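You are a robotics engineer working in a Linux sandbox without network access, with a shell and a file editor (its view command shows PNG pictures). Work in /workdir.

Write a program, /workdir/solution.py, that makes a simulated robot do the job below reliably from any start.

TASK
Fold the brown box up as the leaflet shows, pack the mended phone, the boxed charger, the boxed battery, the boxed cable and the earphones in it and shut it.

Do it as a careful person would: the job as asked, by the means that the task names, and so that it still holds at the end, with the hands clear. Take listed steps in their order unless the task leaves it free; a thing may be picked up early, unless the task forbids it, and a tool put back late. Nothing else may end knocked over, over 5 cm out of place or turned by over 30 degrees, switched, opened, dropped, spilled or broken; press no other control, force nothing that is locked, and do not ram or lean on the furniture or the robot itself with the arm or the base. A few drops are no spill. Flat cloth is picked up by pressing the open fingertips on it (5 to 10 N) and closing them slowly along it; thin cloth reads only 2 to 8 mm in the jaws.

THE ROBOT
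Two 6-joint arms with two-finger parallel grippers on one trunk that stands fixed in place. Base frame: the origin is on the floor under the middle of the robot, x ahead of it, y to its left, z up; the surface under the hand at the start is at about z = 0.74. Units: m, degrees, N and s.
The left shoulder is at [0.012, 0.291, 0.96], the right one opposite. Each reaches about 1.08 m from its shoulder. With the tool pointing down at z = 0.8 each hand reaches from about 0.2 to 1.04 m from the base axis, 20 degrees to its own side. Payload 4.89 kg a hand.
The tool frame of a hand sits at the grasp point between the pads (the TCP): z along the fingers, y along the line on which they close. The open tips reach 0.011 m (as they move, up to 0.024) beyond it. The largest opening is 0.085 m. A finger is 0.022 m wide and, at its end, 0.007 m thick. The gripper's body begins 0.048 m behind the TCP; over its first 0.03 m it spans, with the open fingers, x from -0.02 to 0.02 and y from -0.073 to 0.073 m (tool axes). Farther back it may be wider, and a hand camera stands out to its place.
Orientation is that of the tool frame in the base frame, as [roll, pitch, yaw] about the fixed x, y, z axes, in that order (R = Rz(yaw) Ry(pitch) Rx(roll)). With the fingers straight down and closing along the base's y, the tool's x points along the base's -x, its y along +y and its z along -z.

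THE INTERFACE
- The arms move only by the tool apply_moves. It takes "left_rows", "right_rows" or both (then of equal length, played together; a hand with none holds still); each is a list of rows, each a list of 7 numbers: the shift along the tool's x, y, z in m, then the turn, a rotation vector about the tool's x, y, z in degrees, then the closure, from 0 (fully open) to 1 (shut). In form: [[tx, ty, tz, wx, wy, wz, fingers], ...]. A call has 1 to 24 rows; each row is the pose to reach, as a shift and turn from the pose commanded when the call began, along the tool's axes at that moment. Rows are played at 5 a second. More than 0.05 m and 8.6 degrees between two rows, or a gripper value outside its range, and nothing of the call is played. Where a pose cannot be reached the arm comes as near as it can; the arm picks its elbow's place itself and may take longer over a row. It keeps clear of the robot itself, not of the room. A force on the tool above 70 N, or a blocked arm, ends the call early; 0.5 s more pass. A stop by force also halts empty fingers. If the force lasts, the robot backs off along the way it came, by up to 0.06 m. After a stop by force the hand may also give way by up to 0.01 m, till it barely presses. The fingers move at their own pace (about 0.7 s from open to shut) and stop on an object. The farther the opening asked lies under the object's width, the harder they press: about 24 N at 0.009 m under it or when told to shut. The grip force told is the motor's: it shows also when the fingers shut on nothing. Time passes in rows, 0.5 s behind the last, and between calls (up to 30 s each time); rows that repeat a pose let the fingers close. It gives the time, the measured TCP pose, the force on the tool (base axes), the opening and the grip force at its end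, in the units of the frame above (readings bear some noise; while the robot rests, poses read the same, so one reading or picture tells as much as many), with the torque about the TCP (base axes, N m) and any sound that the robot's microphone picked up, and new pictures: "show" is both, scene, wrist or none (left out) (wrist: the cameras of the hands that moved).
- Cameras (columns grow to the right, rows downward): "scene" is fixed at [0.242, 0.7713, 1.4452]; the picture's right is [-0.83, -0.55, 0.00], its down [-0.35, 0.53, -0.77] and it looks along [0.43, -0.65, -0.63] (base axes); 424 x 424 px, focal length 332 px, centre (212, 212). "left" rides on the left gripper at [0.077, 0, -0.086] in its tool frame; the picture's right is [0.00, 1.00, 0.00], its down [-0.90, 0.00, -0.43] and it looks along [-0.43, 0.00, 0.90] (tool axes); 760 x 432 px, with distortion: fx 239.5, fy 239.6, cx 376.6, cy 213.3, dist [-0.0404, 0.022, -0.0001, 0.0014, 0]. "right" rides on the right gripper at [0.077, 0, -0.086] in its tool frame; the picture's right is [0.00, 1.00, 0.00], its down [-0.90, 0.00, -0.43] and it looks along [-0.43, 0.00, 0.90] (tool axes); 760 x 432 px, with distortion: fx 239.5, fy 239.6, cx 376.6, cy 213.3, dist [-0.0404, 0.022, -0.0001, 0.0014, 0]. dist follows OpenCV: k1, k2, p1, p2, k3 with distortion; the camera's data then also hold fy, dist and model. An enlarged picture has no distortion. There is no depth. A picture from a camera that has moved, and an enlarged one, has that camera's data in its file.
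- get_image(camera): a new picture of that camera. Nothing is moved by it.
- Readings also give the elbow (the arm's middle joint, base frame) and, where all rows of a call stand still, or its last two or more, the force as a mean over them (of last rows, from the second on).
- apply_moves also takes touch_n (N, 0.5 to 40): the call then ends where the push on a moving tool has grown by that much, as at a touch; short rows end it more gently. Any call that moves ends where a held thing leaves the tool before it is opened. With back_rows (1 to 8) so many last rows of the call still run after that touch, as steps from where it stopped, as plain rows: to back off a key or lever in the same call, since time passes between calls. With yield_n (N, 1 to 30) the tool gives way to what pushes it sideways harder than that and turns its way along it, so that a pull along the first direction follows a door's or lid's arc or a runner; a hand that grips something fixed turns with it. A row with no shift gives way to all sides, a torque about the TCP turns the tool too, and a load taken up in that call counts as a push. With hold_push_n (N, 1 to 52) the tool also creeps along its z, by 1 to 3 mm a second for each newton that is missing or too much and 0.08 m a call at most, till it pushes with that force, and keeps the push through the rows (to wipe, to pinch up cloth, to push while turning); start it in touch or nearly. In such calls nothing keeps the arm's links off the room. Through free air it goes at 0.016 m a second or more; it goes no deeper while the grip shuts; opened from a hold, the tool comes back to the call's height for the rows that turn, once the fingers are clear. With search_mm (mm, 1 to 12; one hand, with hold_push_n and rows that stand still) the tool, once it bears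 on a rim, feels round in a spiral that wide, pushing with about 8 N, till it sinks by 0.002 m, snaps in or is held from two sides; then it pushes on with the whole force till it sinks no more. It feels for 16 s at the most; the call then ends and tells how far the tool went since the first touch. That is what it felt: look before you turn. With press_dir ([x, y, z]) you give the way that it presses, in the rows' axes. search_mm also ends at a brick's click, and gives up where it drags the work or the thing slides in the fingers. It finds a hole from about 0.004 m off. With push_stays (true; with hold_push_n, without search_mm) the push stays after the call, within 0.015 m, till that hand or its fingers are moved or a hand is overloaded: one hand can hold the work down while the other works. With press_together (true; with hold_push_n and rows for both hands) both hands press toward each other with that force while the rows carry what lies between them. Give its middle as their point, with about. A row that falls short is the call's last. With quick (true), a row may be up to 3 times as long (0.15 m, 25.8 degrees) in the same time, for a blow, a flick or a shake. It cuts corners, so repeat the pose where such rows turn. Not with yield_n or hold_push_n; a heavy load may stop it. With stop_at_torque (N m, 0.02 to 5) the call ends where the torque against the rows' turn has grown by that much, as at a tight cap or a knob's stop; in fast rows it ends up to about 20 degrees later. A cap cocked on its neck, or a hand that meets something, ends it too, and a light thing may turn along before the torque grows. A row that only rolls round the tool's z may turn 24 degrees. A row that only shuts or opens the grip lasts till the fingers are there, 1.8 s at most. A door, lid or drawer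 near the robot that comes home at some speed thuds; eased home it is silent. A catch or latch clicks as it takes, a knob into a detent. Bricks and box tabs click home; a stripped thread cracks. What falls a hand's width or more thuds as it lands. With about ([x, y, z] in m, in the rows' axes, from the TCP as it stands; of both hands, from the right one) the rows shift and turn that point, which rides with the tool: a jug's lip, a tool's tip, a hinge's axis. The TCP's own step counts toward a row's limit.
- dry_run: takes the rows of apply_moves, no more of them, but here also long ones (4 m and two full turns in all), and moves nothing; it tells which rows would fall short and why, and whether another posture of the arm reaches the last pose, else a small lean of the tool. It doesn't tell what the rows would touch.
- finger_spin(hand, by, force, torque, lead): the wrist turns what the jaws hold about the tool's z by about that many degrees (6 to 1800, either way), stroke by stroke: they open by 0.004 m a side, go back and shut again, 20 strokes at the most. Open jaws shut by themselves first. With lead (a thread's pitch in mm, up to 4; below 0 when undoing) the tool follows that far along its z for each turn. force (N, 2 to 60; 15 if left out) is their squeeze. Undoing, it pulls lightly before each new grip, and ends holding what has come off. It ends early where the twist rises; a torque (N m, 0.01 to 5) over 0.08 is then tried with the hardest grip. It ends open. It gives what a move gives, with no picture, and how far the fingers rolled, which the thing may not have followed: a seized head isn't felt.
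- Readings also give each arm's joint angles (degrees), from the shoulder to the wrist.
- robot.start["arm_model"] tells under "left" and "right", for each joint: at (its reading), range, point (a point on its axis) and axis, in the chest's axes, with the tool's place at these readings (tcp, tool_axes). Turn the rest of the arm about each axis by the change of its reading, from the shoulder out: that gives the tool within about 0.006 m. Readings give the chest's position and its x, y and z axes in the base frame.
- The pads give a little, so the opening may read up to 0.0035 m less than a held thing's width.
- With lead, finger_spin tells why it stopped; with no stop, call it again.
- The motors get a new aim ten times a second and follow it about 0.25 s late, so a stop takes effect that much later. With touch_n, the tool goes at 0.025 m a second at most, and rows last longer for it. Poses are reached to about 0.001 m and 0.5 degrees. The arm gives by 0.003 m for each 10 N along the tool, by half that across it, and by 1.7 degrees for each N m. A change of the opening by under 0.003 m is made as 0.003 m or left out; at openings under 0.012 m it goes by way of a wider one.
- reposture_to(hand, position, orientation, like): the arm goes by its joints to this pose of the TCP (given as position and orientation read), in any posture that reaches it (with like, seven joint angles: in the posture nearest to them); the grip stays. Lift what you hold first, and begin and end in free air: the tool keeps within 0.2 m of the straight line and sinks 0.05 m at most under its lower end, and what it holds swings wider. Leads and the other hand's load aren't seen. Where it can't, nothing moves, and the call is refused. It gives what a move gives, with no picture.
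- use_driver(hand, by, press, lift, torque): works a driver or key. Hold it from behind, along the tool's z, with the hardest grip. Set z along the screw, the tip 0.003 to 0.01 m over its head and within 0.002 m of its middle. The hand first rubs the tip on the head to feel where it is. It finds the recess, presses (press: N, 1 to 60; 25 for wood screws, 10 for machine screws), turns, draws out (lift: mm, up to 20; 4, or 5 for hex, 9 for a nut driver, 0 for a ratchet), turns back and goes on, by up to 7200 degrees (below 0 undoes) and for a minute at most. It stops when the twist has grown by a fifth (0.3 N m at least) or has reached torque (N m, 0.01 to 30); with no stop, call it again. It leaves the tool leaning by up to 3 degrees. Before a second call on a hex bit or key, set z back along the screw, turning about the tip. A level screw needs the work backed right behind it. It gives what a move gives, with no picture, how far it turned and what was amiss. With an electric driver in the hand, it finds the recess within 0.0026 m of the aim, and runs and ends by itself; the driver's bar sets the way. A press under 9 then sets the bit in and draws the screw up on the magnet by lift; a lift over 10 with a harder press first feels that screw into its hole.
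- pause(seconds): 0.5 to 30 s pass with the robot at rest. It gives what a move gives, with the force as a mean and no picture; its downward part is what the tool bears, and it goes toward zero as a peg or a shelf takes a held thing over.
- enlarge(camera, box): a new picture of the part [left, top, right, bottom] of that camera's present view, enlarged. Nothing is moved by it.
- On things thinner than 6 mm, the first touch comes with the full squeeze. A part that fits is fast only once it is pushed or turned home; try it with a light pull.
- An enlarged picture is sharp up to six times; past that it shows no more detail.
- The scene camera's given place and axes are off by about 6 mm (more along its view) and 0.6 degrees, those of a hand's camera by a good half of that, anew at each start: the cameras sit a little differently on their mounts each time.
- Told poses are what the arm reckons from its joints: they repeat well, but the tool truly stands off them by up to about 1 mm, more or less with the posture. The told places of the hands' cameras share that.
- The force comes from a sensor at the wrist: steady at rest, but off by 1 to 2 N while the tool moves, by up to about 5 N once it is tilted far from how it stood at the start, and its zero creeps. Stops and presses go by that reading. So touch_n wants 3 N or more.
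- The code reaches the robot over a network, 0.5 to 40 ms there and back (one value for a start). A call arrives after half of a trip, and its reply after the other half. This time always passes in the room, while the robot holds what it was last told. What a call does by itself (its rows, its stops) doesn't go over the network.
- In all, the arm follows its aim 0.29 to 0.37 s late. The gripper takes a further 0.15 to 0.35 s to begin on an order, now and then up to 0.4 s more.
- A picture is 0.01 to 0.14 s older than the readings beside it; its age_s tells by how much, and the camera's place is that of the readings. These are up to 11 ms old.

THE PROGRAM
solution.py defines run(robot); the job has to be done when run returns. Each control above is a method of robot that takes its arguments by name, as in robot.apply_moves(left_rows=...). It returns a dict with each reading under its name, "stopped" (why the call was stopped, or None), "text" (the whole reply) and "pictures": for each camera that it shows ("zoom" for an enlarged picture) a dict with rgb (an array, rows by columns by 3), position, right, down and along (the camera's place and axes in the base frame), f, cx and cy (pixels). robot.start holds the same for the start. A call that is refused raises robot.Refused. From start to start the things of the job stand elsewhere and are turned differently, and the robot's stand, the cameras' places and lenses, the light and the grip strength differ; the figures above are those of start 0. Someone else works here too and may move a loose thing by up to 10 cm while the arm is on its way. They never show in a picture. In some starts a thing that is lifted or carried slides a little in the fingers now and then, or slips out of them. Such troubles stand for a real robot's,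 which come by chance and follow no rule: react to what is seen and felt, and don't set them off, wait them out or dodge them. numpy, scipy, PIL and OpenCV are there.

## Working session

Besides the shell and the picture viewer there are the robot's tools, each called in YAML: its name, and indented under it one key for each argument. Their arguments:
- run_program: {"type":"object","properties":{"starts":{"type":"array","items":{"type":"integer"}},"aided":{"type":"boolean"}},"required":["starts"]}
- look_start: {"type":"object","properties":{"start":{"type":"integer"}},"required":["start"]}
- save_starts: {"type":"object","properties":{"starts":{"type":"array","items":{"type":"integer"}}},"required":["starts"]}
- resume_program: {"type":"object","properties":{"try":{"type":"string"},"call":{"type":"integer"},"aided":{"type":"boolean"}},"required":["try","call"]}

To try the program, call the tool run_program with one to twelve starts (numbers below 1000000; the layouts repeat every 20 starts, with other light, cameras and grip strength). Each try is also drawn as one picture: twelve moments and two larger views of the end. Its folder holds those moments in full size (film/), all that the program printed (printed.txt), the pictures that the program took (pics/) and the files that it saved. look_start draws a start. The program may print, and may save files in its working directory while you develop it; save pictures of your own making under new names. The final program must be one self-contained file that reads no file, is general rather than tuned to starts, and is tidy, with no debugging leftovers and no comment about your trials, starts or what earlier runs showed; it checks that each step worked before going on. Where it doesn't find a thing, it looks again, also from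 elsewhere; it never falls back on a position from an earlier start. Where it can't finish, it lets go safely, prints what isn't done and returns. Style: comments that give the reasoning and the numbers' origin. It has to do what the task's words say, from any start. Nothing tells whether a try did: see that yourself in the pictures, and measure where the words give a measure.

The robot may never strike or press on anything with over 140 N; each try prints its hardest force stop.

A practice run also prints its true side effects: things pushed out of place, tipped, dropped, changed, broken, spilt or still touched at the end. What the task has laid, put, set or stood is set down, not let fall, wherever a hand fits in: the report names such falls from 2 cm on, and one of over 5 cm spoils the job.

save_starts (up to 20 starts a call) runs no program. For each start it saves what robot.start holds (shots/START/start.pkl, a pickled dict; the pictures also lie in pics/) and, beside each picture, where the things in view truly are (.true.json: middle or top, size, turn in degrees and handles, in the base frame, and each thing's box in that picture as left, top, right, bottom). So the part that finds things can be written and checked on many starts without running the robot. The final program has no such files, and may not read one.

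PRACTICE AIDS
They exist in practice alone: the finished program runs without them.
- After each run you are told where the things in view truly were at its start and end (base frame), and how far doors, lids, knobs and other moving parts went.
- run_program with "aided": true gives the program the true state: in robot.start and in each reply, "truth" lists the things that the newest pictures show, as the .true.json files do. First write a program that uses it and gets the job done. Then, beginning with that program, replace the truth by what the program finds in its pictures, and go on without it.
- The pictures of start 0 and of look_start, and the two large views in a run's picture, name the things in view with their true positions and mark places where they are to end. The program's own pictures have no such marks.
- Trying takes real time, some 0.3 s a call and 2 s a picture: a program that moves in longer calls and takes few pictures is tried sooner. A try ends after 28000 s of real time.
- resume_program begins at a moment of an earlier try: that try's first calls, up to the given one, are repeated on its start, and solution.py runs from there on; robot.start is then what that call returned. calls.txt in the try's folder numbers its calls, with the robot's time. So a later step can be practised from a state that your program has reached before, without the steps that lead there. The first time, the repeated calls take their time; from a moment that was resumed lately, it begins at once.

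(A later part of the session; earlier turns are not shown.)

```bash
cd /workdir && cat runs/090_start25/trace.txt | cut -c1-170 | tail -n +111 | head -20; sed -n '/^class BackWall/,/^class Shut/p' src/h_steps.py
```

```text
   spot bat:2/1
   spot bat:2/1
1700 #671 search boxed battery
   found battery face up [ 0.686 -0.038  0.743] 206 true [0.685, -0.039, 0.751] -154 tilt 0 age 0
   spot bat:2/0
1720 #678 boxed battery left (0, 1, 0, 4) 12 t0 (48, -44, 180) score -10
   w 56.0 g 20
   spot bat:2/1
   topple
earphones: no hand has room for it
1742 #692 search earphones
   found earphones on end [ 0.7   -0.465  0.746] 149 true [0.701, -0.465, 0.768] -64 tilt 90 age 0
   topple
earphones: no hand has room for it
the earphones could not be packed
   spot pho:1/0
   spot cha:1/-1
   spot bat:1/-1
   spot cab:1/0
   spot ear:-
class BackWall(Step):
    """Stand the back wall up, by a wing. It sinks back half way, which leaves the tray open for packing.

    The lid's crease is broken in with the same hold. While fresh it is so stiff that the box, which no hand is
    free to pin during the shutting, would slide away rather than let the lid bend.
    """
    name, eye, focus = 'back wall', (0, 0, 320), (60, 0, 30)
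    variants = [(side, flip) for side in (-1, 1) for flip in (1, -1)]
    creases, result = ['back wall', 'lid'], {'back wall': 44.0, 'lid': 13.0}
    stood, creased, freed = (90, 3), (55, 38), (48, 16)   # the two creases' angles on the way
    passing = [{'back wall': wall, 'lid': lid} for wall, lid in (stood, creased)]

    def pinch(self, box, variant, angles, w=0, back=0):
        """The jaws on the wing; the tool pitches with the lid but lags it, to keep the hand high over the tray."""
        side, flip = variant
        slope = np.clip(90 - box[named(side, 'wing')], -10, 28)
        R = turn(Y, -sum(angles)) @ lean(side * Y, slope) @ turn(Y, 5 + 20 * sum(angles) / 90) @ upright(flip * Y)
        a = np.radians(slope)
        point = on_lid(*angles, 70, 34 * np.cos(a)) + side * Y * (107 + 34 * np.sin(a)) - R[:, 2] * back
        return Pose(box.world(point), box.axes @ R, w)

    def keys(self, box, variant):
        first = box['back wall'], box['lid']
        return [self.pinch(box, variant, *key) for key in (
            (first, 32, 70), (first, 32), ((45, 3),), (self.stood,), (self.creased,), (self.freed, 32, 70))]

    def do(self, job, hand, variant):
        rig, box = job.rig, job.box
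        first = box['back wall'], box['lid']
        rig.move(hand, self.pinch(box, variant, first, 32, 40))
        if rig.touch(hand, self.pinch(box, variant, first, 32), 5, 0.005):
            raise Failed('the fingers met the wing on their way round it')
        rig.grip(hand, 0)
        if rig.width(hand) < 0.8:
            raise Failed('the fingers missed the wing')
        # The lid leads by 3 degrees, so that at first it is the back wall's crease that gives and not the lid's.
        for a, b, count, seconds in (((first[0], max(first[1], 3)), self.stood, 16, 12),
                                     (self.stood, self.creased, 10, 2), (self.creased, self.freed, 6, 0.5)):
            rig.move(hand, *[self.pinch(box, variant, angles) for angles in np.linspace(a, b, count)[1:]])
            rig.wait(seconds)
        rig.grip(hand, 32)
        rig.move(hand, self.pinch(box, variant, self.freed, 32, 70))
        job.box = box.but(self.result)

    def done(self, box):
        return box['back wall'] > 32 and box['lid'] > 5


class Shut(Step):
```

```bash
cd /workdir && wc -l src/*.py && cat src/k_job.py
```

```text
    73 src/a_head.py
    84 src/b_arm.py
   132 src/c_card.py
   248 src/d_view.py
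   153 src/e_room.py
   188 src/f_things.py
   135 src/g_rig.py
   459 src/h_steps.py
   343 src/i_plan.py
   555 src/k_job.py
    13 src/z_run.py
  2383 total
# ---------------------------------------------------------------------------------------------- the job

class Job:
    """Looks, plans, acts and checks, step by step."""

    def __init__(self, robot):
        self.rig = Rig(robot)
        self.planner = Planner(self.rig.arms, Bench())
        self.box = Box.flat(0.6, 0, 0)   # only the middle of the first search
        self.pinned = None               # the hand that pins the box down, and how
        self.seen_by = None              # the hand whose camera has seen the box since it was pinned
        self.stages = leaflet()          # the steps that are still to be made
        self.failed = defaultdict(list)  # for each step the plans that came to nothing
        self.things = {}                 # where each thing was last seen

    # ---- getting about

    def way(self, hand, goal, **options):
        return self.planner.route(hand, self.rig.at[hand], goal, self.rig.balls(OTHER[hand]), self.box, **options)

    def travel(self, hand, goal, load=None, insist=True):
        """Take a hand to a pose. With insist the other arm gives way if need be, unless it is holding the box."""
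        other = OTHER[hand]
        path = self.way(hand, goal, load=load)
        if path is None and insist and not self.pinned:
            hulls = self.rig.arms[hand].hull([self.rig.at[hand], goal])[0]
            self.travel(other, self.planner.rest(other, self.box, hulls), insist=False)
            path = self.way(hand, goal, load=load)
        if path is None:
            raise Failed(f'there is no free way for the {hand} hand')
        self.rig.move(hand, *path, step=0.04 if load is None else 0.025, rest=1)

    def pins(self, hand):
        return bool(self.pinned) and self.pinned[0] == hand

    def unpin(self):
        """The working hand goes first, since its arm may lie over the other."""
        if self.pinned:
            hand = self.pinned[0]
            try:
                self.park(OTHER[hand])
            finally:
                self.pinned = None
                self.rise(hand)

    def park(self, hand):
        if self.pins(hand):
            self.unpin()
        rest = self.planner.rest(hand, self.box, self.rig.balls(OTHER[hand])[None] if self.pinned else None)
        if np.linalg.norm(rest.p - self.rig.at[hand].p) > 0.08:
            self.travel(hand, rest)

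    def rise(self, hand):
        """Let go of whatever card the hand has and go straight up until the fingertips are over the walls."""
        rig = self.rig
        if self.pins(hand):
            return
        if 0.5 < rig.width(hand) < 20 and rig.at[hand].w < rig.width(hand):
            rig.grip(hand, 32)
        low = TABLE + 0.105 - rig.at[hand].p[2]
        if low > 0:
            rig.play({hand: [raised(rig.at[hand], low)]}, 0.015, rest=1)

    def look(self, hand, eye, target, points, roll=None, views=()):
        """A picture of the points from near eye, but not from where the given views were taken.

        If the hand can get to no such place, it looks from where it is.
        """
        rig = self.rig
        rolling = (rig.arms[hand].roll(*rig.at[hand][:2]), 1500) if roll is None else (roll, 150)
        poses = self.planner.viewpoints(hand, rig.balls(OTHER[hand]), self.box, eye, target, points, *rolling,
                                        [view.place[0] for view in views])
        for pose, effort in [(pose, 0) for pose in poses[:12]] + [(pose, 300) for pose in poses[:16:4]]:
            path = self.way(hand, pose, effort=effort)
            if path and not rig.play({hand: path}, rest=1):
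                break
        return rig.view(hand)

    # ---- the first look round

    def find_blank(self):
        """Search the start pictures for the blank, then new ones from wherever the hands can look."""
        rig = self.rig
        views = [rig.view(camera, picture) for camera, picture in rig.robot.start['pictures'].items()]
        for hand, way in ((None, 0), ('left', 30), ('right', -30), ('left', -10), ('right', 10)):
            if hand:
                target = rig.arms[hand].base * [1, 1, 0] + 0.6 * heading(way) + Z * TABLE
                views += [self.look(hand, target - 0.25 * heading(way) + 0.4 * Z, target, target[None])]
                self.park(hand)
                views += [rig.view('scene')]
            guesses = search_box(views, self.box, 0.6, range(0, 360, 5))
            box, _ = max((fit_box(views, guess) for guess in guesses), key=lambda fit: fit[1])
            box, share = fit_box(views, box, calibrate=True)
            if share > 0.6:
                self.box = box
                return views
        raise Failed('the flat box was not found')

    def locate(self, views, box, creases=()):
        """The box fitted to the views; if it is not where it was, it is searched for in a hand's breadth round it."""
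        fits = [fit_box(views, box, creases)]
        if fits[0][1] < 0.7:
            fits += [fit_box(views, guess, creases)
                     for guess in search_box(views, box, 0.16, box['yaw'] + np.arange(-45, 46, 5))]
        return max(fits, key=lambda fit: fit[1])

    def note_place(self, box):
        """The box has come to lie elsewhere, and what is packed has gone along."""
        self.things.update({name: thing._replace(foot=box.world(self.box.local(thing.foot)),
                                                 yaw=thing.yaw + box['yaw'] - self.box['yaw'])
                            for name, thing in self.things.items() if thing.packed(self.box)})
        self.box = box

    def box_has_moved(self, views):
        """Take the box's new place if these views show it more than their own error of 1 cm from the old."""
        box, share = self.locate(views, self.box)
        if share < 0.6 or moved(box, self.box) < 0.01:
            return False
        self.note_place(box)
        return True

    def calibrate(self, hand):
        """Find the error of a hand camera's mount: turned about, it shifts the blank the other way."""
        for _ in range(3):
            middle, rim = self.box.world([50, 0, 0]), self.box.rim()
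            home = unit((self.rig.arms[hand].base - middle) * [1, 1, 0])
            views = [self.look(hand, middle + back * home + height * Z, middle, rim, roll)
                     for back, height, roll in ((0.16, 0.33, 0), (0.03, 0.29, 110), (0.03, 0.29, -110))]
            self.box = self.locate(views[-1:], self.box)[0]
            for _ in range(2):
                self.box = fit_box(views, self.box, calibrate=True)[0]
            # Had the blank been moved between the pictures, each would put it somewhere else.
            singles = [fit_box([view], self.box) for view in views]
            if all(share > 0.6 and moved(box, self.box) < 0.002 for box, share in singles):
                return views
            self.rig.mounts[hand] = np.zeros(6)
        raise Failed(f'the pictures of the {hand} camera do not agree')

    def look_beyond(self, hand, bearing):
        """Two pictures 4 cm apart of what stands behind or beside the blank; shut fingers hide less of it."""
        middle = self.box.world([50, 0, 0])
        home = unit((self.rig.arms[hand].base - middle) * [1, 1, 0])
        eye, back = middle + 0.18 * home + 0.33 * Z, turn(Z, bearing) @ home
        pair = []
        for shift in np.outer((-0.02, 0.02), np.cross(Z, back)):
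            self.travel(hand, aimed(eye + shift, eye + shift - 0.38 * back - 0.33 * Z, back)._replace(w=0.0))
            self.rig.wait(1)
            pair.append(self.rig.view(hand))
        return pair

    def survey(self):
        """Find the blank, set the hand cameras right on it, and map what the arms have to keep clear of."""
        views = self.find_blank()
        pairs = [self.look_beyond('left', bearing) for bearing in (0, 45)]
        views += [pair[0] for pair in pairs] + self.calibrate('left')
        self.park('left')
        self.planner.room = Room(views, pairs, self.box)
        anchors = self.calibrate('right')
        mat = self.planner.room.mat
        views += anchors
        views += [self.look('right', (mat.mean(0) + self.box.world([0, 0, 0])) / 2 + 0.36 * Z, mat.mean(0), mat)]
        self.park('right')
        views.append(self.rig.view('scene'))
        fit_box(anchors + views[-1:], self.box, calibrate=True)
        self.planner.room = Room(views, pairs, self.box)

    # ---- folding

    def inspect(self, hand, step, before=None):
        """Look where the box lies. After a try at the step, with the box as it was before, read its creases too.

        One silhouette fits a panel at more than one angle, so the creases take two viewpoints.
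        """
        creases = step.creases if before else []
        wanted = np.isin(RIM_PANEL, [list(PANELS).index(name) for name in step.creases])
        points = np.vstack([self.box.rim()[::4], self.box.rim()[wanted], self.box.but(step.result).rim()[wanted]])
        for up in (0, 70, 150):
            views, box = [], self.box
            for aside in ([-60, -40], [60, 40]) if before else ([-up, 0],):
                views.append(self.look(hand, box.world(np.add(step.eye, [*aside, up])), box.world(step.focus),
                                       points, views=views))
            box, share = self.locate(views, box, creases)
            if before:
                starts = [{name: state[name] for name in creases}
                          for state in (self.box, before, step.result, *step.mishaps)]
                box, share = self.locate(views, read_creases(views, box.but(starts[0]), creases, starts), creases)
            if share > 0.6:
                self.box = box
                return
        raise Failed('the box is not to be seen')

    def pin(self, hand, pin):
        """Press a fingertip on the box. 30 N holds it against the edge preloads, which are up to 16 N."""
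        rig = self.rig
        self.travel(hand, pinning(self.box, pin, 75))
        rig.touch(hand, pinning(self.box, pin, 14), 5, 0.005) or rig.touch(hand, pinning(self.box, pin, -3))
        if rig.measured(hand).p[2] > pinning(self.box, pin, 14).p[2]:
            raise Failed('the finger that was to hold the box came down on something else')
        rig.push(hand, -Z, 30, 12)
        self.pinned = hand, pin

    def attempt(self, step, plan):
        """One try at a step: pin the box, have the working hand look for itself, and go."""
        rig, hand, other = self.rig, plan.hand, OTHER[plan.hand]
        if not (self.pins(other) and self.pinned[1] is plan.pin and rig.force(other)[2] > 15
                and np.linalg.norm(rig.measured(other).p - pinning(self.box, plan.pin).p) < 0.012):
            self.unpin()
            self.park(hand)
            self.pin(other, plan.pin)
            self.seen_by = None
        if self.seen_by != hand:
            before = self.box
            self.inspect(hand, step)
            if moved(before, self.box) > 0.008:
                raise Failed('the box has been moved')
        self.travel(hand, step.keys(self.box, plan.variant)[0])
        step.do(self, hand, plan.variant)

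    def make(self, todo, later):
        """Make the steps of a stage, the one with most room first, each until a picture shows it done."""
        tries = 0
        while todo:
            plans = [(self.planner.plan(step, self.box, self.pinned, self.failed[step.name]), step) for step in todo]
            plan, step = max(plans, key=lambda entry: entry[0].score if entry[0] else -1)
            tries += 1
            if tries > 5:
                raise Failed(f'the {step.name} would not fold')
            if plan is None or (plan.score < 0.004 and tries == 1):
                self.relocate(todo, later)
                continue
            before = self.box
            try:
                self.attempt(step, plan)
            except Failed as trouble:
                print(f'{step.name}: {trouble}')
                if self.pinned:
                    self.rise(plan.hand)
                else:
                    self.withdraw()
            self.inspect(plan.hand, step, before)
            self.seen_by = plan.hand
            if step.done(self.box):
                # Edges that lie on card are read less well than the step sets them.
                self.box = self.box.but({name: np.clip(self.box[name], angle - 8, angle + 8)
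                                         for name, angle in step.result.items()})
                todo.remove(step)
                tries = 0
            else:
                self.failed[step.name].append(plan)

    def relocate(self, steps, later):
        """Slide the box to where there is room for these steps, and if possible for the later ones too."""
        self.withdraw()
        find = self.planner.relocation
        for goal in find(self.box, steps + later, 0.12) or find(self.box, steps, 0.6) or find(self.box, steps, 0.6, 0):
            found = self.planner.slide(self.box, goal)
            if found is None:
                return
            self.park(OTHER[found[0]])
            self.slide(*found, goal)
            self.rise(found[0])
            self.inspect(found[0], steps[0])
            self.seen_by = found[0]

    def slide(self, hand, poses, goal):
        """Take the box along, by a side that stands up or else under the open fingertips."""
        rig = self.rig
        if self.box.handles():
            self.travel(hand, raised(poses[0], 0.06)._replace(w=40.0))
            if rig.touch(hand, poses[0]._replace(w=40.0), 5, 0.005):
                return
            rig.grip(hand, 0)
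            rig.play({hand: poses[1:]}, 0.008, rest=2)
            rig.grip(hand, 40)
        else:
            self.travel(hand, raised(poses[0], 0.06))
            rig.touch(hand, raised(poses[0], -0.008), 4, 0.004)
            rig.play({hand: [rig.at[hand]]}, rest=5, hold_push_n=12)
            rig.play({hand: [raised(pose, (rig.at[hand].p - pose.p)[2]) for pose in poses[1:]]}, 0.005, rest=3, hold_push_n=12)
        self.note_place(goal)

    def fold(self):
        while self.stages:
            self.make(self.stages[0], [step for steps in self.stages[1:] for step in steps] + [Shut()])
            del self.stages[0]
        # Where both hands can shut the box, either can also pack it; and it is best moved while it is empty.
        if not self.planner.workable(Shut(), self.box):
            self.relocate([Shut()], [])

    # ---- packing

    def finder(self, view):
        return Finder(view, self.box, self.planner.room, self.things)

    def spot(self, view, near, reach, names, least=CLEARLY):
        """Note where these things lie if the view shows them near a point; returns the names of those that it does."""
        finder, seen = self.finder(view), []
        for name in names:
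            finding = finder.find(name, near, reach, self.things[name].lie if name in self.things else 'face up')
            if finding.gain > least:
                self.things[name] = finding.thing
                seen.append(name)
        return seen

    def overlook(self, target, reach=0.13, height=0.28, views=()):
        """A picture of the bench round a point, by the hand that is nearer."""
        hand = min(HANDS, key=lambda hand: np.linalg.norm(self.rig.arms[hand].base - target))
        self.park(OTHER[hand])
        return self.look(hand, target + Z * height, target,
                         np.array([target + reach * heading(way) for way in range(0, 360, 30)] + [target]), views=views)

    def seek(self, name, place):
        """The finding of a thing round this place, however it lies, that a second picture bears out; or None.

        Chance patterns and wrong ways to lie put it elsewhere when they are seen from elsewhere.
        """
        view = self.overlook(place)
        if np.linalg.norm(place - self.box.world([0, 0, 0])) < 0.1:
            self.box_has_moved([view])
        self.spot(view, place, 0.24, [other for other in KINDS if other != name])
        finder = self.finder(view)
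        best = max((finder.find(name, place, 0.24, lie) for lie in LIES), key=lambda finding: finding.score * (finding.gain > FAINTLY))
        if best.gain <= FAINTLY:
            return None
        finders = finder, self.finder(self.overlook(best.thing.foot, 0.04, 0.2, [view]))
        agreed = []
        for lie in LIES:
            one, two = (finder.find(name, best.thing.foot, 0.04, lie) for finder in finders)
            if min(one.gain, two.gain) > FAINTLY / 2 and np.linalg.norm(one.thing.foot - two.thing.foot) < 0.015:
                # Part of a thing that lies face up may pass for the whole of it lying otherwise, by up to a tenth.
                agreed.append(two._replace(score=(one.score + two.score) * (1.1 if lie == 'face up' else 1)))
        return max(agreed, key=lambda finding: finding.score, default=None)

    def search(self, name):
        """Look for a thing, and note the others on the way: where it was, on the mat, in the tray, and all round."""
        mat, tray = self.planner.room.mat.mean(0), self.box.world([0, 0, 0])
        places = [self.things.pop(name).foot] if name in self.things else []
        places += [mat, tray, (mat + tray) / 2] + [middle + 0.16 * heading(way) for middle in (mat, tray) for way in (45, 225, 135, 315)]
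        best = Finding(0, FAINTLY, None)
        for place in places:
            best = max(best, self.seek(name, place) or best, key=lambda finding: finding.gain)
            if best.gain > CLEARLY:
                break
        if best.thing is None:
            raise Failed(f'the {name} was not found')
        self.things[name] = best.thing

    def planned(self, way, name, *more):
        """What the planner makes of a thing among the others, with the other hand in its waiting place."""
        waiting = {hand: self.rig.arms[hand].hull([self.planner.rest(hand, self.box)])[0][0] for hand in HANDS}
        plan = way(self.things[name], [thing for thing in self.things.values() if thing.name != name], self.box, waiting, *more)
        if plan is None:
            raise NoRoom('no hand has room for it')
        return plan

    def make_room(self, name):
        """If a thing has come to lie close beside the box or under its lid, slide the box away from it."""
        foot = self.things[name].foot
        if (abs(self.box.local(foot)[:2]) < (82, 112)).all() or np.linalg.norm((self.box.rim() - foot)[:, :2], axis=1).min() > 0.09:
            return False
        for thing in self.things.values():
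            if not thing.packed(self.box):
                self.planner.room.keep_clear(thing.foot, 0.09 if thing.name == name else 0.04)
        self.relocate([Shut()], [])
        return True

    def topple(self, name):
        """A thing that a fall has left standing would keep the lid open, so it is tipped over first."""
        hand, poses = self.planned(self.planner.toppling, name)
        self.park(OTHER[hand])
        self.travel(hand, raised(poses[0], CARRY))
        if not self.rig.touch(hand, poses[0], 4, 0.004):
            self.rig.touch(hand, poses[-1], 6, 0.003)
        self.rise(hand)

    def approach(self, name):
        """Go to just over a thing and take a last look, since it may have been moved. Returns the plan for it."""
        for _ in range(3):
            plan, seen = self.planned(self.planner.transfer, name), self.things[name]
            self.park(OTHER[plan.hand])
            self.travel(plan.hand, raised(seen.gripped(plan.hold, plan.spare, plan.tilt), CARRY))
            if not self.spot(self.rig.view(plan.hand), seen.foot, 0.04, [name], FAINTLY):
                raise Failed('it is no longer where it was')
            # The outline is the same either way round.
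            thing = self.things[name] = self.things[name]._replace(yaw=seen.yaw + wrap(2 * (self.things[name].yaw - seen.yaw)) / 2)
            if np.linalg.norm(thing.corners() - seen.corners(), axis=1).max() < 0.015:
                return plan
        raise Failed('it lies differently in every picture')

    def holds(self, name, plan):
        """Empty jaws reach the opening asked without force. The pads give, and a carton does too."""
        return (self.rig.readings[plan.hand + '_grip_force'] > 3
                and abs(self.rig.width(plan.hand) - self.things[name].size[plan.hold[0]]) < 7)

    def pick(self, name, plan):
        rig, hand, thing = self.rig, plan.hand, self.things[name]
        pose = thing.gripped(plan.hold, plan.spare, plan.tilt)
        rig.move(hand, raised(pose, 0.045), step=0.015)
        if rig.touch(hand, raised(pose, 0.006), 4, 0.004) or rig.touch(hand, pose, 4) and rig.measured(hand).p[2] > pose.p[2] + 0.005:
            raise Failed('the fingers came down on something')
        # Cartons get the least squeeze that the jaws have; the phone is heavier and can take more. The nearly
        # square carton may be 4 mm narrower than it was taken for.
        for narrower in (0, 4):
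            rig.grip(hand, thing.size[plan.hold[0]] - narrower - (9 if thing.size[0] > 100 else 5))
            if self.holds(name, plan):
                break
        else:
            raise Failed('the fingers did not close on it as they should')
        rig.move(hand, raised(rig.at[hand], 0.015), step=0.004, rest=2)
        rig.move(hand, raised(pose, CARRY)._replace(w=rig.at[hand].w), step=0.012)
        if not self.holds(name, plan):
            raise Failed('it slipped out')

    def set_down(self, hand, pose, allowed):
        """Lower the held thing until it touches, and let go if that is within allowed (m) over the pose."""
        rig = self.rig
        closed = pose._replace(w=rig.at[hand].w)
        touched = rig.touch(hand, raised(closed, 0.009), 3, 0.004) or rig.touch(hand, raised(closed, -0.009), 3)
        high = rig.measured(hand).p[2] - pose.p[2]
        if touched and high < allowed:
            rig.grip(hand, pose.w)
        rig.move(hand, raised(rig.at[hand], CARRY - high), step=0.012, rest=1)
        return touched and high < allowed

    def place(self, name, plan):
        rig, hand, thing = self.rig, plan.hand, self.things[name]
        grip = thing.gripped(plan.hold, 0)
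        load = (thing.sole() - grip.p) @ grip.R
        for allowed in (0.008, 0.008, 0.016, 0.016):
            self.travel(hand, raised(thing.put(self.box, plan.slot).gripped(plan.hold, 0), CARRY)._replace(w=rig.at[hand].w), load)
            if not self.holds(name, plan):
                raise Failed('it slipped out')
            # The box is loose as well, so the hand looks at it once more before it goes in.
            if self.box_has_moved([rig.view(hand), rig.view('scene')]):
                plan = self.planned(self.planner.transfer, name, (hand, plan.hold))
                continue
            goal = thing.put(self.box, plan.slot)
            if self.set_down(hand, goal.gripped(plan.hold, 8), allowed):
                self.things[name] = goal
                return
        raise Failed('it would not go down into the tray')

    def put_back(self, name, plan):
        """After a failure: set the thing down where it came from if it is still held, and open the hand."""
        rig, hand, thing = self.rig, plan.hand, self.things[name]
        if self.holds(name, plan):
            home = thing.gripped(plan.hold, plan.spare, plan.tilt)
            self.rise(hand)
            self.travel(hand, raised(home, CARRY)._replace(w=rig.at[hand].w))
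            self.set_down(hand, home, CARRY)
        else:
            self.things[name] = thing._replace(foot=rig.at[hand].p * [1, 1, 0] + Z * TABLE)   # where to look first
        if rig.at[hand].p[2] < TABLE + 0.06:
            rig.grip(hand, min(max(rig.width(hand) + 8, rig.at[hand].w), OPEN))
        self.rise(hand)

    def shows_packed(self, view, name):
        return (name in self.things and self.spot(view, self.things[name].foot, 0.03, [name], FAINTLY)
                and self.things[name].packed(self.box))

    def bring(self, name):
        """Pack one thing. Whatever goes wrong, it is looked for again and taken from where it then lies."""
        for attempt in range(7):
            if attempt or name not in self.things:
                self.search(name)
            plan = None
            try:
                if self.things[name].lie not in ('face up', 'face down'):
                    self.topple(name)
                    continue
                plan = self.approach(name)
                self.pick(name, plan)
                self.place(name, plan)
                if (self.shows_packed(self.rig.view(plan.hand), name)
                        or self.shows_packed(self.overlook(self.things[name].foot, 0.05), name)):
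                    return
            except Failed as trouble:
                print(f'{name}: {trouble}')
                if plan:
                    self.put_back(name, plan)
                elif isinstance(trouble, NoRoom) and attempt and not self.make_room(name):
                    break   # there may be room once its neighbours are packed
        raise Failed(f'the {name} could not be packed')

    def unpacked(self):
        """The things that two pictures of the tray do not show lying well inside it."""
        names = list(KINDS)
        for aside in ([-30, 0, 0], [-50, 50, 0]):
            view = self.overlook(self.box.world(aside), height=0.3)
            self.box_has_moved([view])
            names = [name for name in names if not self.shows_packed(view, name)]
            if not names:
                break
        return names

    def pack(self):
        mat = self.planner.room.mat.mean(0)
        self.spot(self.overlook(mat), mat, 0.24, KINDS)
        names = [name for name in KINDS if name not in self.things or not self.things[name].packed(self.box)]
        for _ in range(3):
            for name in names:
                try:
                    self.bring(name)
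                except Failed as trouble:
                    print(trouble)
            names = self.unpacked()
            if not names:
                return
        raise Failed('not in the box: ' + ', '.join(names))

    # ---- shutting

    def shut(self):
        rig, step = self.rig, Shut()
        for tries in itertools.count():
            hand, R = self.planner.pressing(step, self.box)
            self.park(OTHER[hand])
            # Seen from low down on the near side, a lid that gapes by a few millimetres stands out against the bench.
            step.eye = (0, 240 * np.sign(self.box.local(rig.arms[hand].base)[1]), 200)
            self.inspect(hand, step, self.box)
            if step.done(self.box):
                return
            if tries == 6:
                raise Failed('the lid does not stay shut')
            try:
                if self.box['lid'] > 55:
                    first = self.box['lid'] - 14
                    self.travel(hand, step.press(self.box, R, first))
                    rig.play({hand: [step.press(self.box, R, lid) for lid in np.linspace(first, 91.5, 12)[1:]]},
                             rest=2, touch_n=15)
                    rig.wait(7)
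                    self.rise(hand)
                    self.box = self.box.but(step.result)
                    continue
                self.park(hand)
                plan = self.planner.plan(step, self.box, failed=self.failed[step.name])
                if plan is None:
                    self.relocate([step], [])
                    continue
                self.failed[step.name].append(plan)   # counts only if the lid is still open after this
                for hand, pose in step.keys(self.box, plan.variant)[0].items():
                    self.travel(hand, pose, insist=False)
                step.carry(self, plan.variant)
            except Failed as trouble:
                print(f'lid: {trouble}')

    def withdraw(self):
        """Both hands let go of the card and go to their waiting places."""
        for action, hand in itertools.product((self.rise, self.park), HANDS):
            try:
                action(hand)
            except Failed as trouble:
                print(trouble)
```

```bash
cd /workdir && cat src/i_plan.py && cat src/z_run.py
```

```text
# ---------------------------------------------------------------------------------------------- planning

Plan = namedtuple('Plan', 'score hand variant pin')   # pin: the other hand's spot and tool axes in the box's frame
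Transfer = namedtuple('Transfer', 'score hand hold spare tilt slot')
ENOUGH = 0.03   # gaps wider than this are all equally good, m
SPARE = 0.008   # the gap that a new place for the box should leave, since the box gets there to about 5 mm
SHUN = 0.01     # how much narrower a gap is put up with so as not to repeat a failure, m

PIN_AXES = [(slope, lean(heading(way), slope) @ upright(heading(way + spin)))
            for slope in (25, 38, 50) for way in range(0, 360, 45) for spin in (90, -90, 0, 180)]

# Three cartons lie in a row along the front wall, the phone and the fourth carton along the back wall, with room for
# the fingers between the rows. Slots are (u, v, turn), each with what it costs the things that follow.
PHONE_SLOTS = {(46, v, spin): 0 for v in (-38, 38) for spin in (90, 270)}
CARTON_SLOTS = {**{(-18, v, spin): 0 if spin % 180 else 0.01 for v in (-65, 0, 65) for spin in (0, 90, 180, 270)},
                **{(u, v, spin): 0.006 for u in (42, 48) for v in (-50, -44, 44, 50) for spin in (0, 90, 180, 270)}}
CARRY = 0.066   # things are carried 2 cm over the walls


def pinning(box, pin, z=CARD + 4):
    (u, v), R = pin
    return box.pose([u, v, z], R)


class Planner:
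    """Chooses hands, tool attitudes, routes and places for the box that keep clear of everything."""

    def __init__(self, arms, room):
        self.arms, self.room, self.pins = arms, room, {}
        self.random = np.random.default_rng(0)

    def check(self, hand, poses, clutter=True):
        """The hulls, and each pose's margin to the arm's limits and the room; below zero is of no use."""
        balls, margin = self.arms[hand].hull(poses)
        return balls, np.minimum(margin, self.room.gap(balls, clutter))

    def follow(self, hand, poses, clutter=True):
        """The same for poses to be gone through without letting go: one margin for all."""
        balls, margin = self.check(hand, poses, clutter)
        rolls = self.arms[hand].roll(np.array([q.p for q in poses]), np.array([q.R for q in poses]))
        return balls, margin.min() if len(poses) < 2 or abs(np.diff(rolls)).max() < 170 else -1.0

    @staticmethod
    def standing(*boxes):
        """A function that tells how far points are from the card that stands up."""
        tree = cKDTree(np.vstack([*(box.skin() for box in boxes), [0, 0, -1]]))
        return lambda points: np.minimum(tree.query(points, distance_upper_bound=0.15)[0], 0.15) - CARD / 2000

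    def card_gap(self, balls, *boxes, part=slice(None)):
        return (self.standing(*boxes)(balls[..., part, :]) - Arm.RADII[part]).min(-1)

    def pin_choices(self, step, box):
        """The pinning poses that clear the card all through a step, with their leans. They hold wherever the box is."""
        key = (step.name, tuple(round(box[name] / 20) for name in PANELS))
        if key not in self.pins:
            pins = [(slope, (spot, R)) for slope, R in PIN_AXES for spot in step.spots]
            balls = self.arms['left'].hull([pinning(box, pin) for _, pin in pins])[0]
            gap = self.card_gap(balls, box, *map(box.but, [*step.passing, step.result]), part=Arm.HAND)
            self.pins[key] = [(slope, pin) for (slope, pin), fits in zip(pins, gap > 0.006) if fits]
        return self.pins[key]

    def pins_in_reach(self, step, box, hand, pinned):
        """Those of them that this hand can take: the pins, their costs, hulls and margins. Staying put costs least."""
        choices = list(self.pin_choices(step, box))
        if pinned and pinned[0] == hand and any(
                spot == pinned[1][0] and R is pinned[1][1] for _, (spot, R) in choices):
            choices.append((-5, pinned[1]))
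        hulls, margins = self.check(hand, [pinning(box, pin) for _, pin in choices])
        margins = np.minimum(margins, self.check(hand, [pinning(box, pin, 75) for _, pin in choices])[1])
        fits = np.flatnonzero((margins > 0) & (self.room.depth(hulls[:, -1]) > 0.02))
        return ([choices[k][1] for k in fits], np.array([0.00025 * (choices[k][0] - 25) for k in fits]),
                hulls[fits], margins[fits])

    def plan(self, step, box, pinned=None, failed=(), first=False):
        """The best way to make a step, or None.

        pinned: the hand and the pin that are in place already; failed: plans that came to nothing, whose like is
        shunned; first: any plan with room to spare will do.
        """
        if step.spots is None:
            return self.plan_both(step, box, failed)
        options = []
        for hand, (rank, variant) in itertools.product(HANDS, enumerate(step.variants)):
            balls, margin = self.follow(hand, step.keys(box, variant))
            cost = 0.001 * rank + sum(SHUN for plan in failed if plan.hand == hand and plan.variant is variant)
            if margin > 0 and step.supported(box, variant, self.room):
                options.append((min(margin, ENOUGH), cost, hand, variant, balls))
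        best, reachable = None, {}
        for margin, cost, hand, variant, balls in sorted(options, key=lambda option: option[1] - option[0]):
            other = OTHER[hand]
            if best and margin - cost + 0.008 * bool(pinned and pinned[0] == other) <= best.score:
                continue
            if other not in reachable:
                reachable[other] = self.pins_in_reach(step, box, other, pinned)
            pins, costs, hulls, margins = reachable[other]
            if not pins:
                continue
            for radius in np.unique(Arm.BERTH.round(2)):
                alike = Arm.BERTH.round(2) == radius
                near = cKDTree(balls[:, alike].reshape(-1, 3)).query(hulls, distance_upper_bound=0.22)[0]
                margins = np.minimum(margins, (near - Arm.BERTH).min(1) - Arm.BERTH[alike].max())
            askew = {spot: step.askew(variant, spot) for spot in step.spots}
            skews = np.array([askew[spot] for spot, _ in pins])
            shunned = [sum(SHUN for plan in failed if plan.hand == hand and plan.pin[1] is R) for _, R in pins]
            scores = np.minimum(margins, margin) - cost - costs - shunned - 0.04 * np.maximum(skews - 0.1, 0)
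            usable = (margins > 0) & (skews < 0.3)
            k = np.argmax(np.where(usable, scores + 0.01 * np.minimum(margins, 0.06), -1))
            if usable[k] and (best is None or scores[k] > best.score):
                best = Plan(scores[k], hand, variant, pins[k])
                if first and best.score > SPARE:
                    break
        return best

    def plan_both(self, step, box, failed):
        plans = []
        for rank, variant in enumerate(step.variants):
            keys = step.keys(box, variant)
            (left, one), (right, two) = (self.follow(hand, [key[hand] for key in keys]) for hand in HANDS)
            margin = min(one, two, gaps(left, right).min(), ENOUGH)
            cost = 0.001 * rank + sum(SHUN for plan in failed if plan.variant is variant)
            if margin > 0:
                plans.append(Plan(margin - cost, None, variant, None))
        return max(plans, key=lambda plan: plan.score, default=None)

    def route(self, hand, a, b, others, box, load=None, effort=600):
        """Poses from a to b that keep clear of the room, the other arm and the box, or None.

        load: points of a held thing, in the tool's frame. It is taken round the lid rather than high over it.
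        effort: how many random steps to try where no plain way is free.
        """
        arm, card = self.arms[hand], self.standing(box)

        def spare(poses):
            """The hand's balls, and how much more room each pose has than is wanted, for each kind of obstacle."""
            balls, own = arm.hull(poses)
            found = [gaps(balls, others) - 0.002, own, self.room.gap(balls) - 0.01, (card(balls) - Arm.RADII).min(1) - 0.012]
            if load is not None:
                found.append(card(np.array([q.p + load @ q.R.T for q in poses])).min(1) - 0.012)
            return balls[:, Arm.HAND], np.array(found).T

        def clear(*stops):
            """The path through these stops if it is free. It may be as tight as its ends are, but only near them."""
            path = [pose._replace(w=b.w) for one, two in zip(stops, stops[1:]) if one is not two
                    for pose in arm.line(one, two)]
            balls, found = spare(path)
            away = np.linalg.norm(balls[:, None] - ends, axis=-1).max(-1)
            return path if (found >= np.minimum((tight - 0.004 + 0.08 * away[..., None]).min(1), 0)).all() else None

        ends, tight = spare([a._replace(w=b.w), b])
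        if tight[1, 0] < -0.008:
            return None
        ways = [(vias, height) for vias in ([], [self.rest(hand, box)])
                for height in (0, TABLE + 0.14, TABLE + 0.2, TABLE + 0.27)]
        if load is not None:
            line = arm.line(a, b)
            half = line[len(line) // 2]
            ways[1:1] = [([half._replace(p=half.p + far * heading(way))], 0)
                         for far in (0.05, 0.1, 0.16) for way in range(0, 360, 45)]
        for vias, height in ways:
            path = clear(a, *[raised(q, height - q.p[2]) if q.p[2] < height else q for q in [a, *vias, b]], b)
            if path:
                return path
        return self.feel_way(a, b, clear, effort)

    def feel_way(self, a, b, clear, effort):
        """Branch out from both ends in random steps, until one branch is in sight of one from the other end."""
        trees = [[a]], [[b]]
        for k in range(effort):
            branch, across = (tree[self.random.integers(len(tree))] for tree in (trees[k % 2], trees[1 - k % 2]))
            p, R, w = branch[-1]
            stop = Pose(p + self.random.normal([0, 0, 0.02], 0.05),
                        cv2.Rodrigues(self.random.normal(0, [0.15, 0.15, 0.4]))[0] @ R, w)
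            if stop.R[2, 2] < -0.55 and stop.p[2] < TABLE + 0.45 and clear(branch[-1], stop):
                trees[k % 2].append(branch + [stop])
                if clear(stop, across[-1]):
                    stops = (branch + [stop] + across[::-1])[::(-1) ** k]
                    for inner in range(len(stops) - 2, 0, -1):
                        if clear(stops[inner - 1], stops[inner + 1]):
                            del stops[inner]
                    return clear(*stops)
        return None

    def descents(self, hand, poses, things, box, waiting):
        """The margin for coming straight down to each pose. The gaps round the fingers are small, and count threefold."""
        balls, margin = self.check(hand, [raised(pose, up) for pose in poses for up in (0, 0.013, 0.026, 0.04, CARRY)],
                                   clutter=False)
        near = [(other.distance(balls[:, Arm.HAND]) - Arm.RADII[Arm.HAND]).min(1) for other in things]
        margin = np.min([margin, gaps(balls, waiting[OTHER[hand]]),
                         3 * np.min([self.card_gap(balls, box), *near], 0) - 0.004], 0)
        return np.minimum(margin.reshape(len(poses), -1).min(1), 0.02)

    def toppling(self, thing, things, box, waiting):
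        """A hand and the poses in which its shut fingertips tip a standing thing onto its broad face, or None."""
        _, thick, high = thing.size
        best = None
        for hand, side, flip, slope in itertools.product(HANDS, (1, -1), (1, -1), (0, 20, -20)):
            R = lean(thing.axes[:, 0], slope) @ upright(flip * thing.axes[:, 1])
            poses = [Pose(thing.world([0, side * y, high - 9]) - R[:, 2] * tip_length(0) / 1000, R, 0.0)
                     for y in (-thick / 2 - 18, 0, thick / 2 + 12)]
            margin = self.descents(hand, poses, things, box, waiting).min()
            landing = thing.world([[x * thing.size[0], side * (thick / 2 + k * high), 15] for x in (-0.5, 0, 0.5) for k in (0.5, 1)])
            room = np.min([self.standing(box)(landing), self.room.depth(landing), *(other.distance(landing) for other in things)])
            score = margin + min(room, 0.03) - abs(slope) / 5000
            if margin > 0 and (best is None or score > best[0]):
                best = (score, hand, poses)
        return best and best[1:]

    def transfer(self, thing, things, box, waiting, held=None):
        """The best hand, hold and slot for packing a thing, or None.

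        things: all the others; waiting: each arm's hull at rest; held: the hand and hold, if it is picked up already.
        """
        prices = PHONE_SLOTS if thing.size[0] > 100 else CARTON_SLOTS
        slots = [slot for slot in prices
                 if all(other.distance(thing.put(box, slot).sole()).min() > 0.004 for other in things)]

        def margins(hand, poses):
            return self.descents(hand, poses, things, box, waiting)

        holds = [(across, flip, slope, clear) for across in (1, 0) if thing.size[across] < 60 for flip in (1, -1)
                 for slope in (0, 12, -12, 24, -24, 34, -34, 44, -44) for clear in (4, thing.size[2] - 10)]
        best = None
        for hand, hold in [held] if held else itertools.product(HANDS, holds):
            # Next to the wall the arm may need the hand tilted a little, though the pads then sit askew.
            takes = [(spare, tilt) for spare in (20, 12) for tilt in ((0, 5, -5, 9, -9) if hold[3] == 4 else (0,))]
            room = margins(hand, [thing.gripped(hold, *take) for take in takes]) if not held else np.full(len(takes), 0.02)
            costs = np.array([0.0005 * (20 - spare) + 0.0012 * abs(tilt) for spare, tilt in takes])
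            k = np.argmax(np.where(room > 0, room - costs, -1))
            if room[k] <= 0 or not slots:
                continue
            start, ends = thing.gripped(hold, 0), [thing.put(box, slot).gripped(hold, 8) for slot in slots]
            for slot, end, placing in zip(slots, ends, margins(hand, ends)):
                twist = abs(self.arms[hand].roll(*end[:2]) - self.arms[hand].roll(*start[:2]))
                score = (min(room[k], placing) + 0.2 * (room[k] + placing) - costs[k] - 0.0005 * hold[3]
                         - 0.0002 * abs(hold[2]) + 0.004 * hold[0] - twist / 60000 - prices[slot])
                if placing > 0 and (best is None or score > best.score):
                    best = Transfer(score, hand, hold, *takes[k], slot)
        return best

    def rest(self, hand, box, others=None):
        """Where a hand waits: high, drawn in and away from the box; and from these hulls of the other arm."""
        arm = self.arms[hand]
        places = [(far, way) for far in ((0.4,) if others is None else (0.4, 0.32))
                  for way in -arm.inward * np.arange(-40, 41 if others is None else 71, 10)]
        poses = [Pose(arm.base + far * heading(way) + Z * 0.08, upright(heading(way + 90)), OPEN) for far, way in places]
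        balls, margins = self.check(hand, poses)
        scores = [min(np.linalg.norm((pose.p - box.world([40, 0, 0]))[:2]), 0.4) - abs(way - 20 * arm.inward) / 5000
                  for pose, (_, way) in zip(poses, places)] + 10 * np.minimum(margins, ENOUGH)
        if others is not None:
            scores += 4 * np.minimum(gaps(balls[:, None], others).min(1), 0.08)
        return poses[np.argmax(scores)]

    def viewpoints(self, hand, others, box, eye, target, points, roll, leeway, taken=()):
        """Camera poses near eye that look at the target: first those that show most points, at about that roll,
        and that lie 0.1 m or more from the places already taken.
        """
        arm = self.arms[hand]
        home = unit((arm.base - eye) * [1, 1, 0])
        asides = [home * k for k in (0, 0.06, 0.13, 0.22, 0.32)] + [np.cross(Z, home) * k for k in (-0.07, 0.07)]
        asides += [aside + 0.12 * Z for aside in asides[::2]]
        options = [(aside, aimed(eye + aside, target, heading(way))) for aside in asides for way in range(0, 360, 30)]
        balls, margins = self.check(hand, [pose for _, pose in options])
        margins = np.min([margins, gaps(balls, others) + 0.008, self.card_gap(balls, box)], 0)
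        scored = []
        for (aside, pose), margin in zip(options, margins):
            if margin > 0.012:
                lens = pose.p + pose.R @ CAMERA
                rays = unit(points - lens)
                x, y, z = (rays @ pose.R @ CAMERA_AXES).T
                # The picture's limits and the open fingers in it, as slopes off the camera's axis.
                shown = (abs(x) < 1.4 * z) & (y > -0.83 * z) & (y < np.where(abs(x) < 0.3 * z, 0.55, 0.12) * z)
                ahead = rays @ (others - lens).T
                beside = np.sum((others - lens) ** 2, 1) - ahead ** 2
                shown &= ~((beside < Arm.RADII ** 2) & (ahead > 0)).any(1)
                cost = 1.5 * np.linalg.norm(aside) + abs(arm.roll(pose.p, pose.R) - roll) / leeway
                cost += sum(10 * max(0, 0.1 - np.linalg.norm(lens - place)) for place in taken)
                scored.append((shown.mean() - cost, pose))
        return [pose for _, pose in sorted(scored, key=lambda entry: -entry[0])]

    def pressing(self, step, box):
        """The hand and the tool's axes, in the box's frame, for pressing the lid home."""
        options = [(hand, R, min(self.follow(hand, [step.press(box, R, lid) for lid in (45, 90)])[1], ENOUGH)
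                    - slope / 3000) for hand in HANDS for slope, R in [(0, upright(X)), (0, upright(Y))] + PIN_AXES[:32]
                   if R[0, 2] >= -0.01]
        return max(options, key=lambda option: option[2])[:2]

    def workable(self, step, box, spare=SPARE, quick=False):
        """Whether a step can be made with that much room to spare; the quick test leaves the pinning hand out."""
        if quick and step.spots is not None:
            return any(step.supported(box, variant, self.room) and self.follow(hand, step.keys(box, variant))[1] > spare
                       for hand in HANDS for variant in step.variants)
        plan = self.plan(step, box, first=True)
        return plan is not None and plan.score > spare

    def all_workable(self, box, steps, spare, order):
        """The same for steps made one after the other. What fails moves to the front of order, for the next test."""
        states = list(itertools.accumulate((step.result for step in steps), Box.but, initial=box))
        for quick in (True, False):
            for k in order:
                if not self.workable(steps[k], states[k], spare, quick):
                    order.insert(0, order.pop(order.index(k)))
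                    return False
        return True

    def relocation(self, box, steps, reach, spare=SPARE):
        """Where to slide the box, in one leg or two, to the nearest place at which all these steps can be made.

        By an upright side the box can be turned as well. A flat blank follows dragging fingertips, but not round.
        reach: how far to search, in m; a turn of 5 degrees counts as 1 cm.
        """
        shifts = np.arange(-0.24, 0.241, 0.02)
        tries = sorted((np.hypot(dx, dy) + abs(spin) * 0.002, dx, dy, spin) for dx in shifts for dy in shifts
                       for spin in (range(-190, 191, 10) if box.handles() else [0]))
        order = list(range(len(steps)))
        for _, dx, dy, spin in itertools.takewhile(lambda entry: entry[0] <= reach, tries[1:]):
            goal = box.slid([dx, dy, 0], spin)
            if self.room.depth(goal.world(BALANCE)) > (0.06 if box.handles() else 0.11) \
                    and self.room.box_gap(goal) > 0.007 + spare and self.all_workable(goal, steps, spare, order):
                asides = [0 * X] + [far * heading(way) for far in (0.05, 0.1) for way in range(0, 360, 45)]
                for stops in [[goal]] + [[box.slid(aside + [dx / 2, dy / 2, 0], spin / 2), goal] for aside in asides]:
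                    if all(map(self.slide, [box] + stops, stops)):
                        return stops
        return []

    def slide(self, box, goal):
        """A hand and its poses to slide the box straight to the goal, or None."""
        shift, spin = goal.world(BALANCE) - box.world(BALANCE), goal['yaw'] - box['yaw']
        way = [box.slid(k * shift, k * spin) for k in np.linspace(0, 1, 2 + int(np.linalg.norm(shift) / 0.015 + abs(spin) / 4))]
        if min(map(self.room.box_gap, way)) < min(0.004, self.room.box_gap(box) - 0.004):
            return None
        holds = [(slope, (handle, lean(X, slope) @ upright(flip * Y), 0.0))
                 for handle in box.handles() for flip in (1, -1) for slope in (0, 25, -25)]
        best = None
        for hand, (slope, hold) in itertools.product(
                HANDS, holds or [(0, (BALANCE, upright(jaws), OPEN)) for jaws in (X, -X, Y, -Y)]):
            poses = [place.pose(*hold) for place in way]
            margin = self.follow(hand, [raised(poses[0], 0.06), *poses, raised(poses[-1], 0.06)])[1]
            score = min(margin, ENOUGH) - abs(slope) / 3000
            if margin > 0.003 and (best is None or score > best[0]):
                best = (score, hand, poses)
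        return best and best[1:]


def run(robot):
    job = Job(robot)
    todo = [('finding the box', job.survey), ('folding it', job.fold), ('packing it', job.pack), ('shutting it', job.shut)]
    setbacks = 0
    while todo and setbacks < 3:
        try:
            todo[0][1]()
            todo, setbacks = todo[1:], 0
        except Failed as trouble:
            print(f'{todo[0][0]}: {trouble}')
            setbacks += 1
        job.withdraw()
    print('Not done: ' + ', '.join(name for name, _ in todo) if todo else 'The box is folded, packed and shut.')
```

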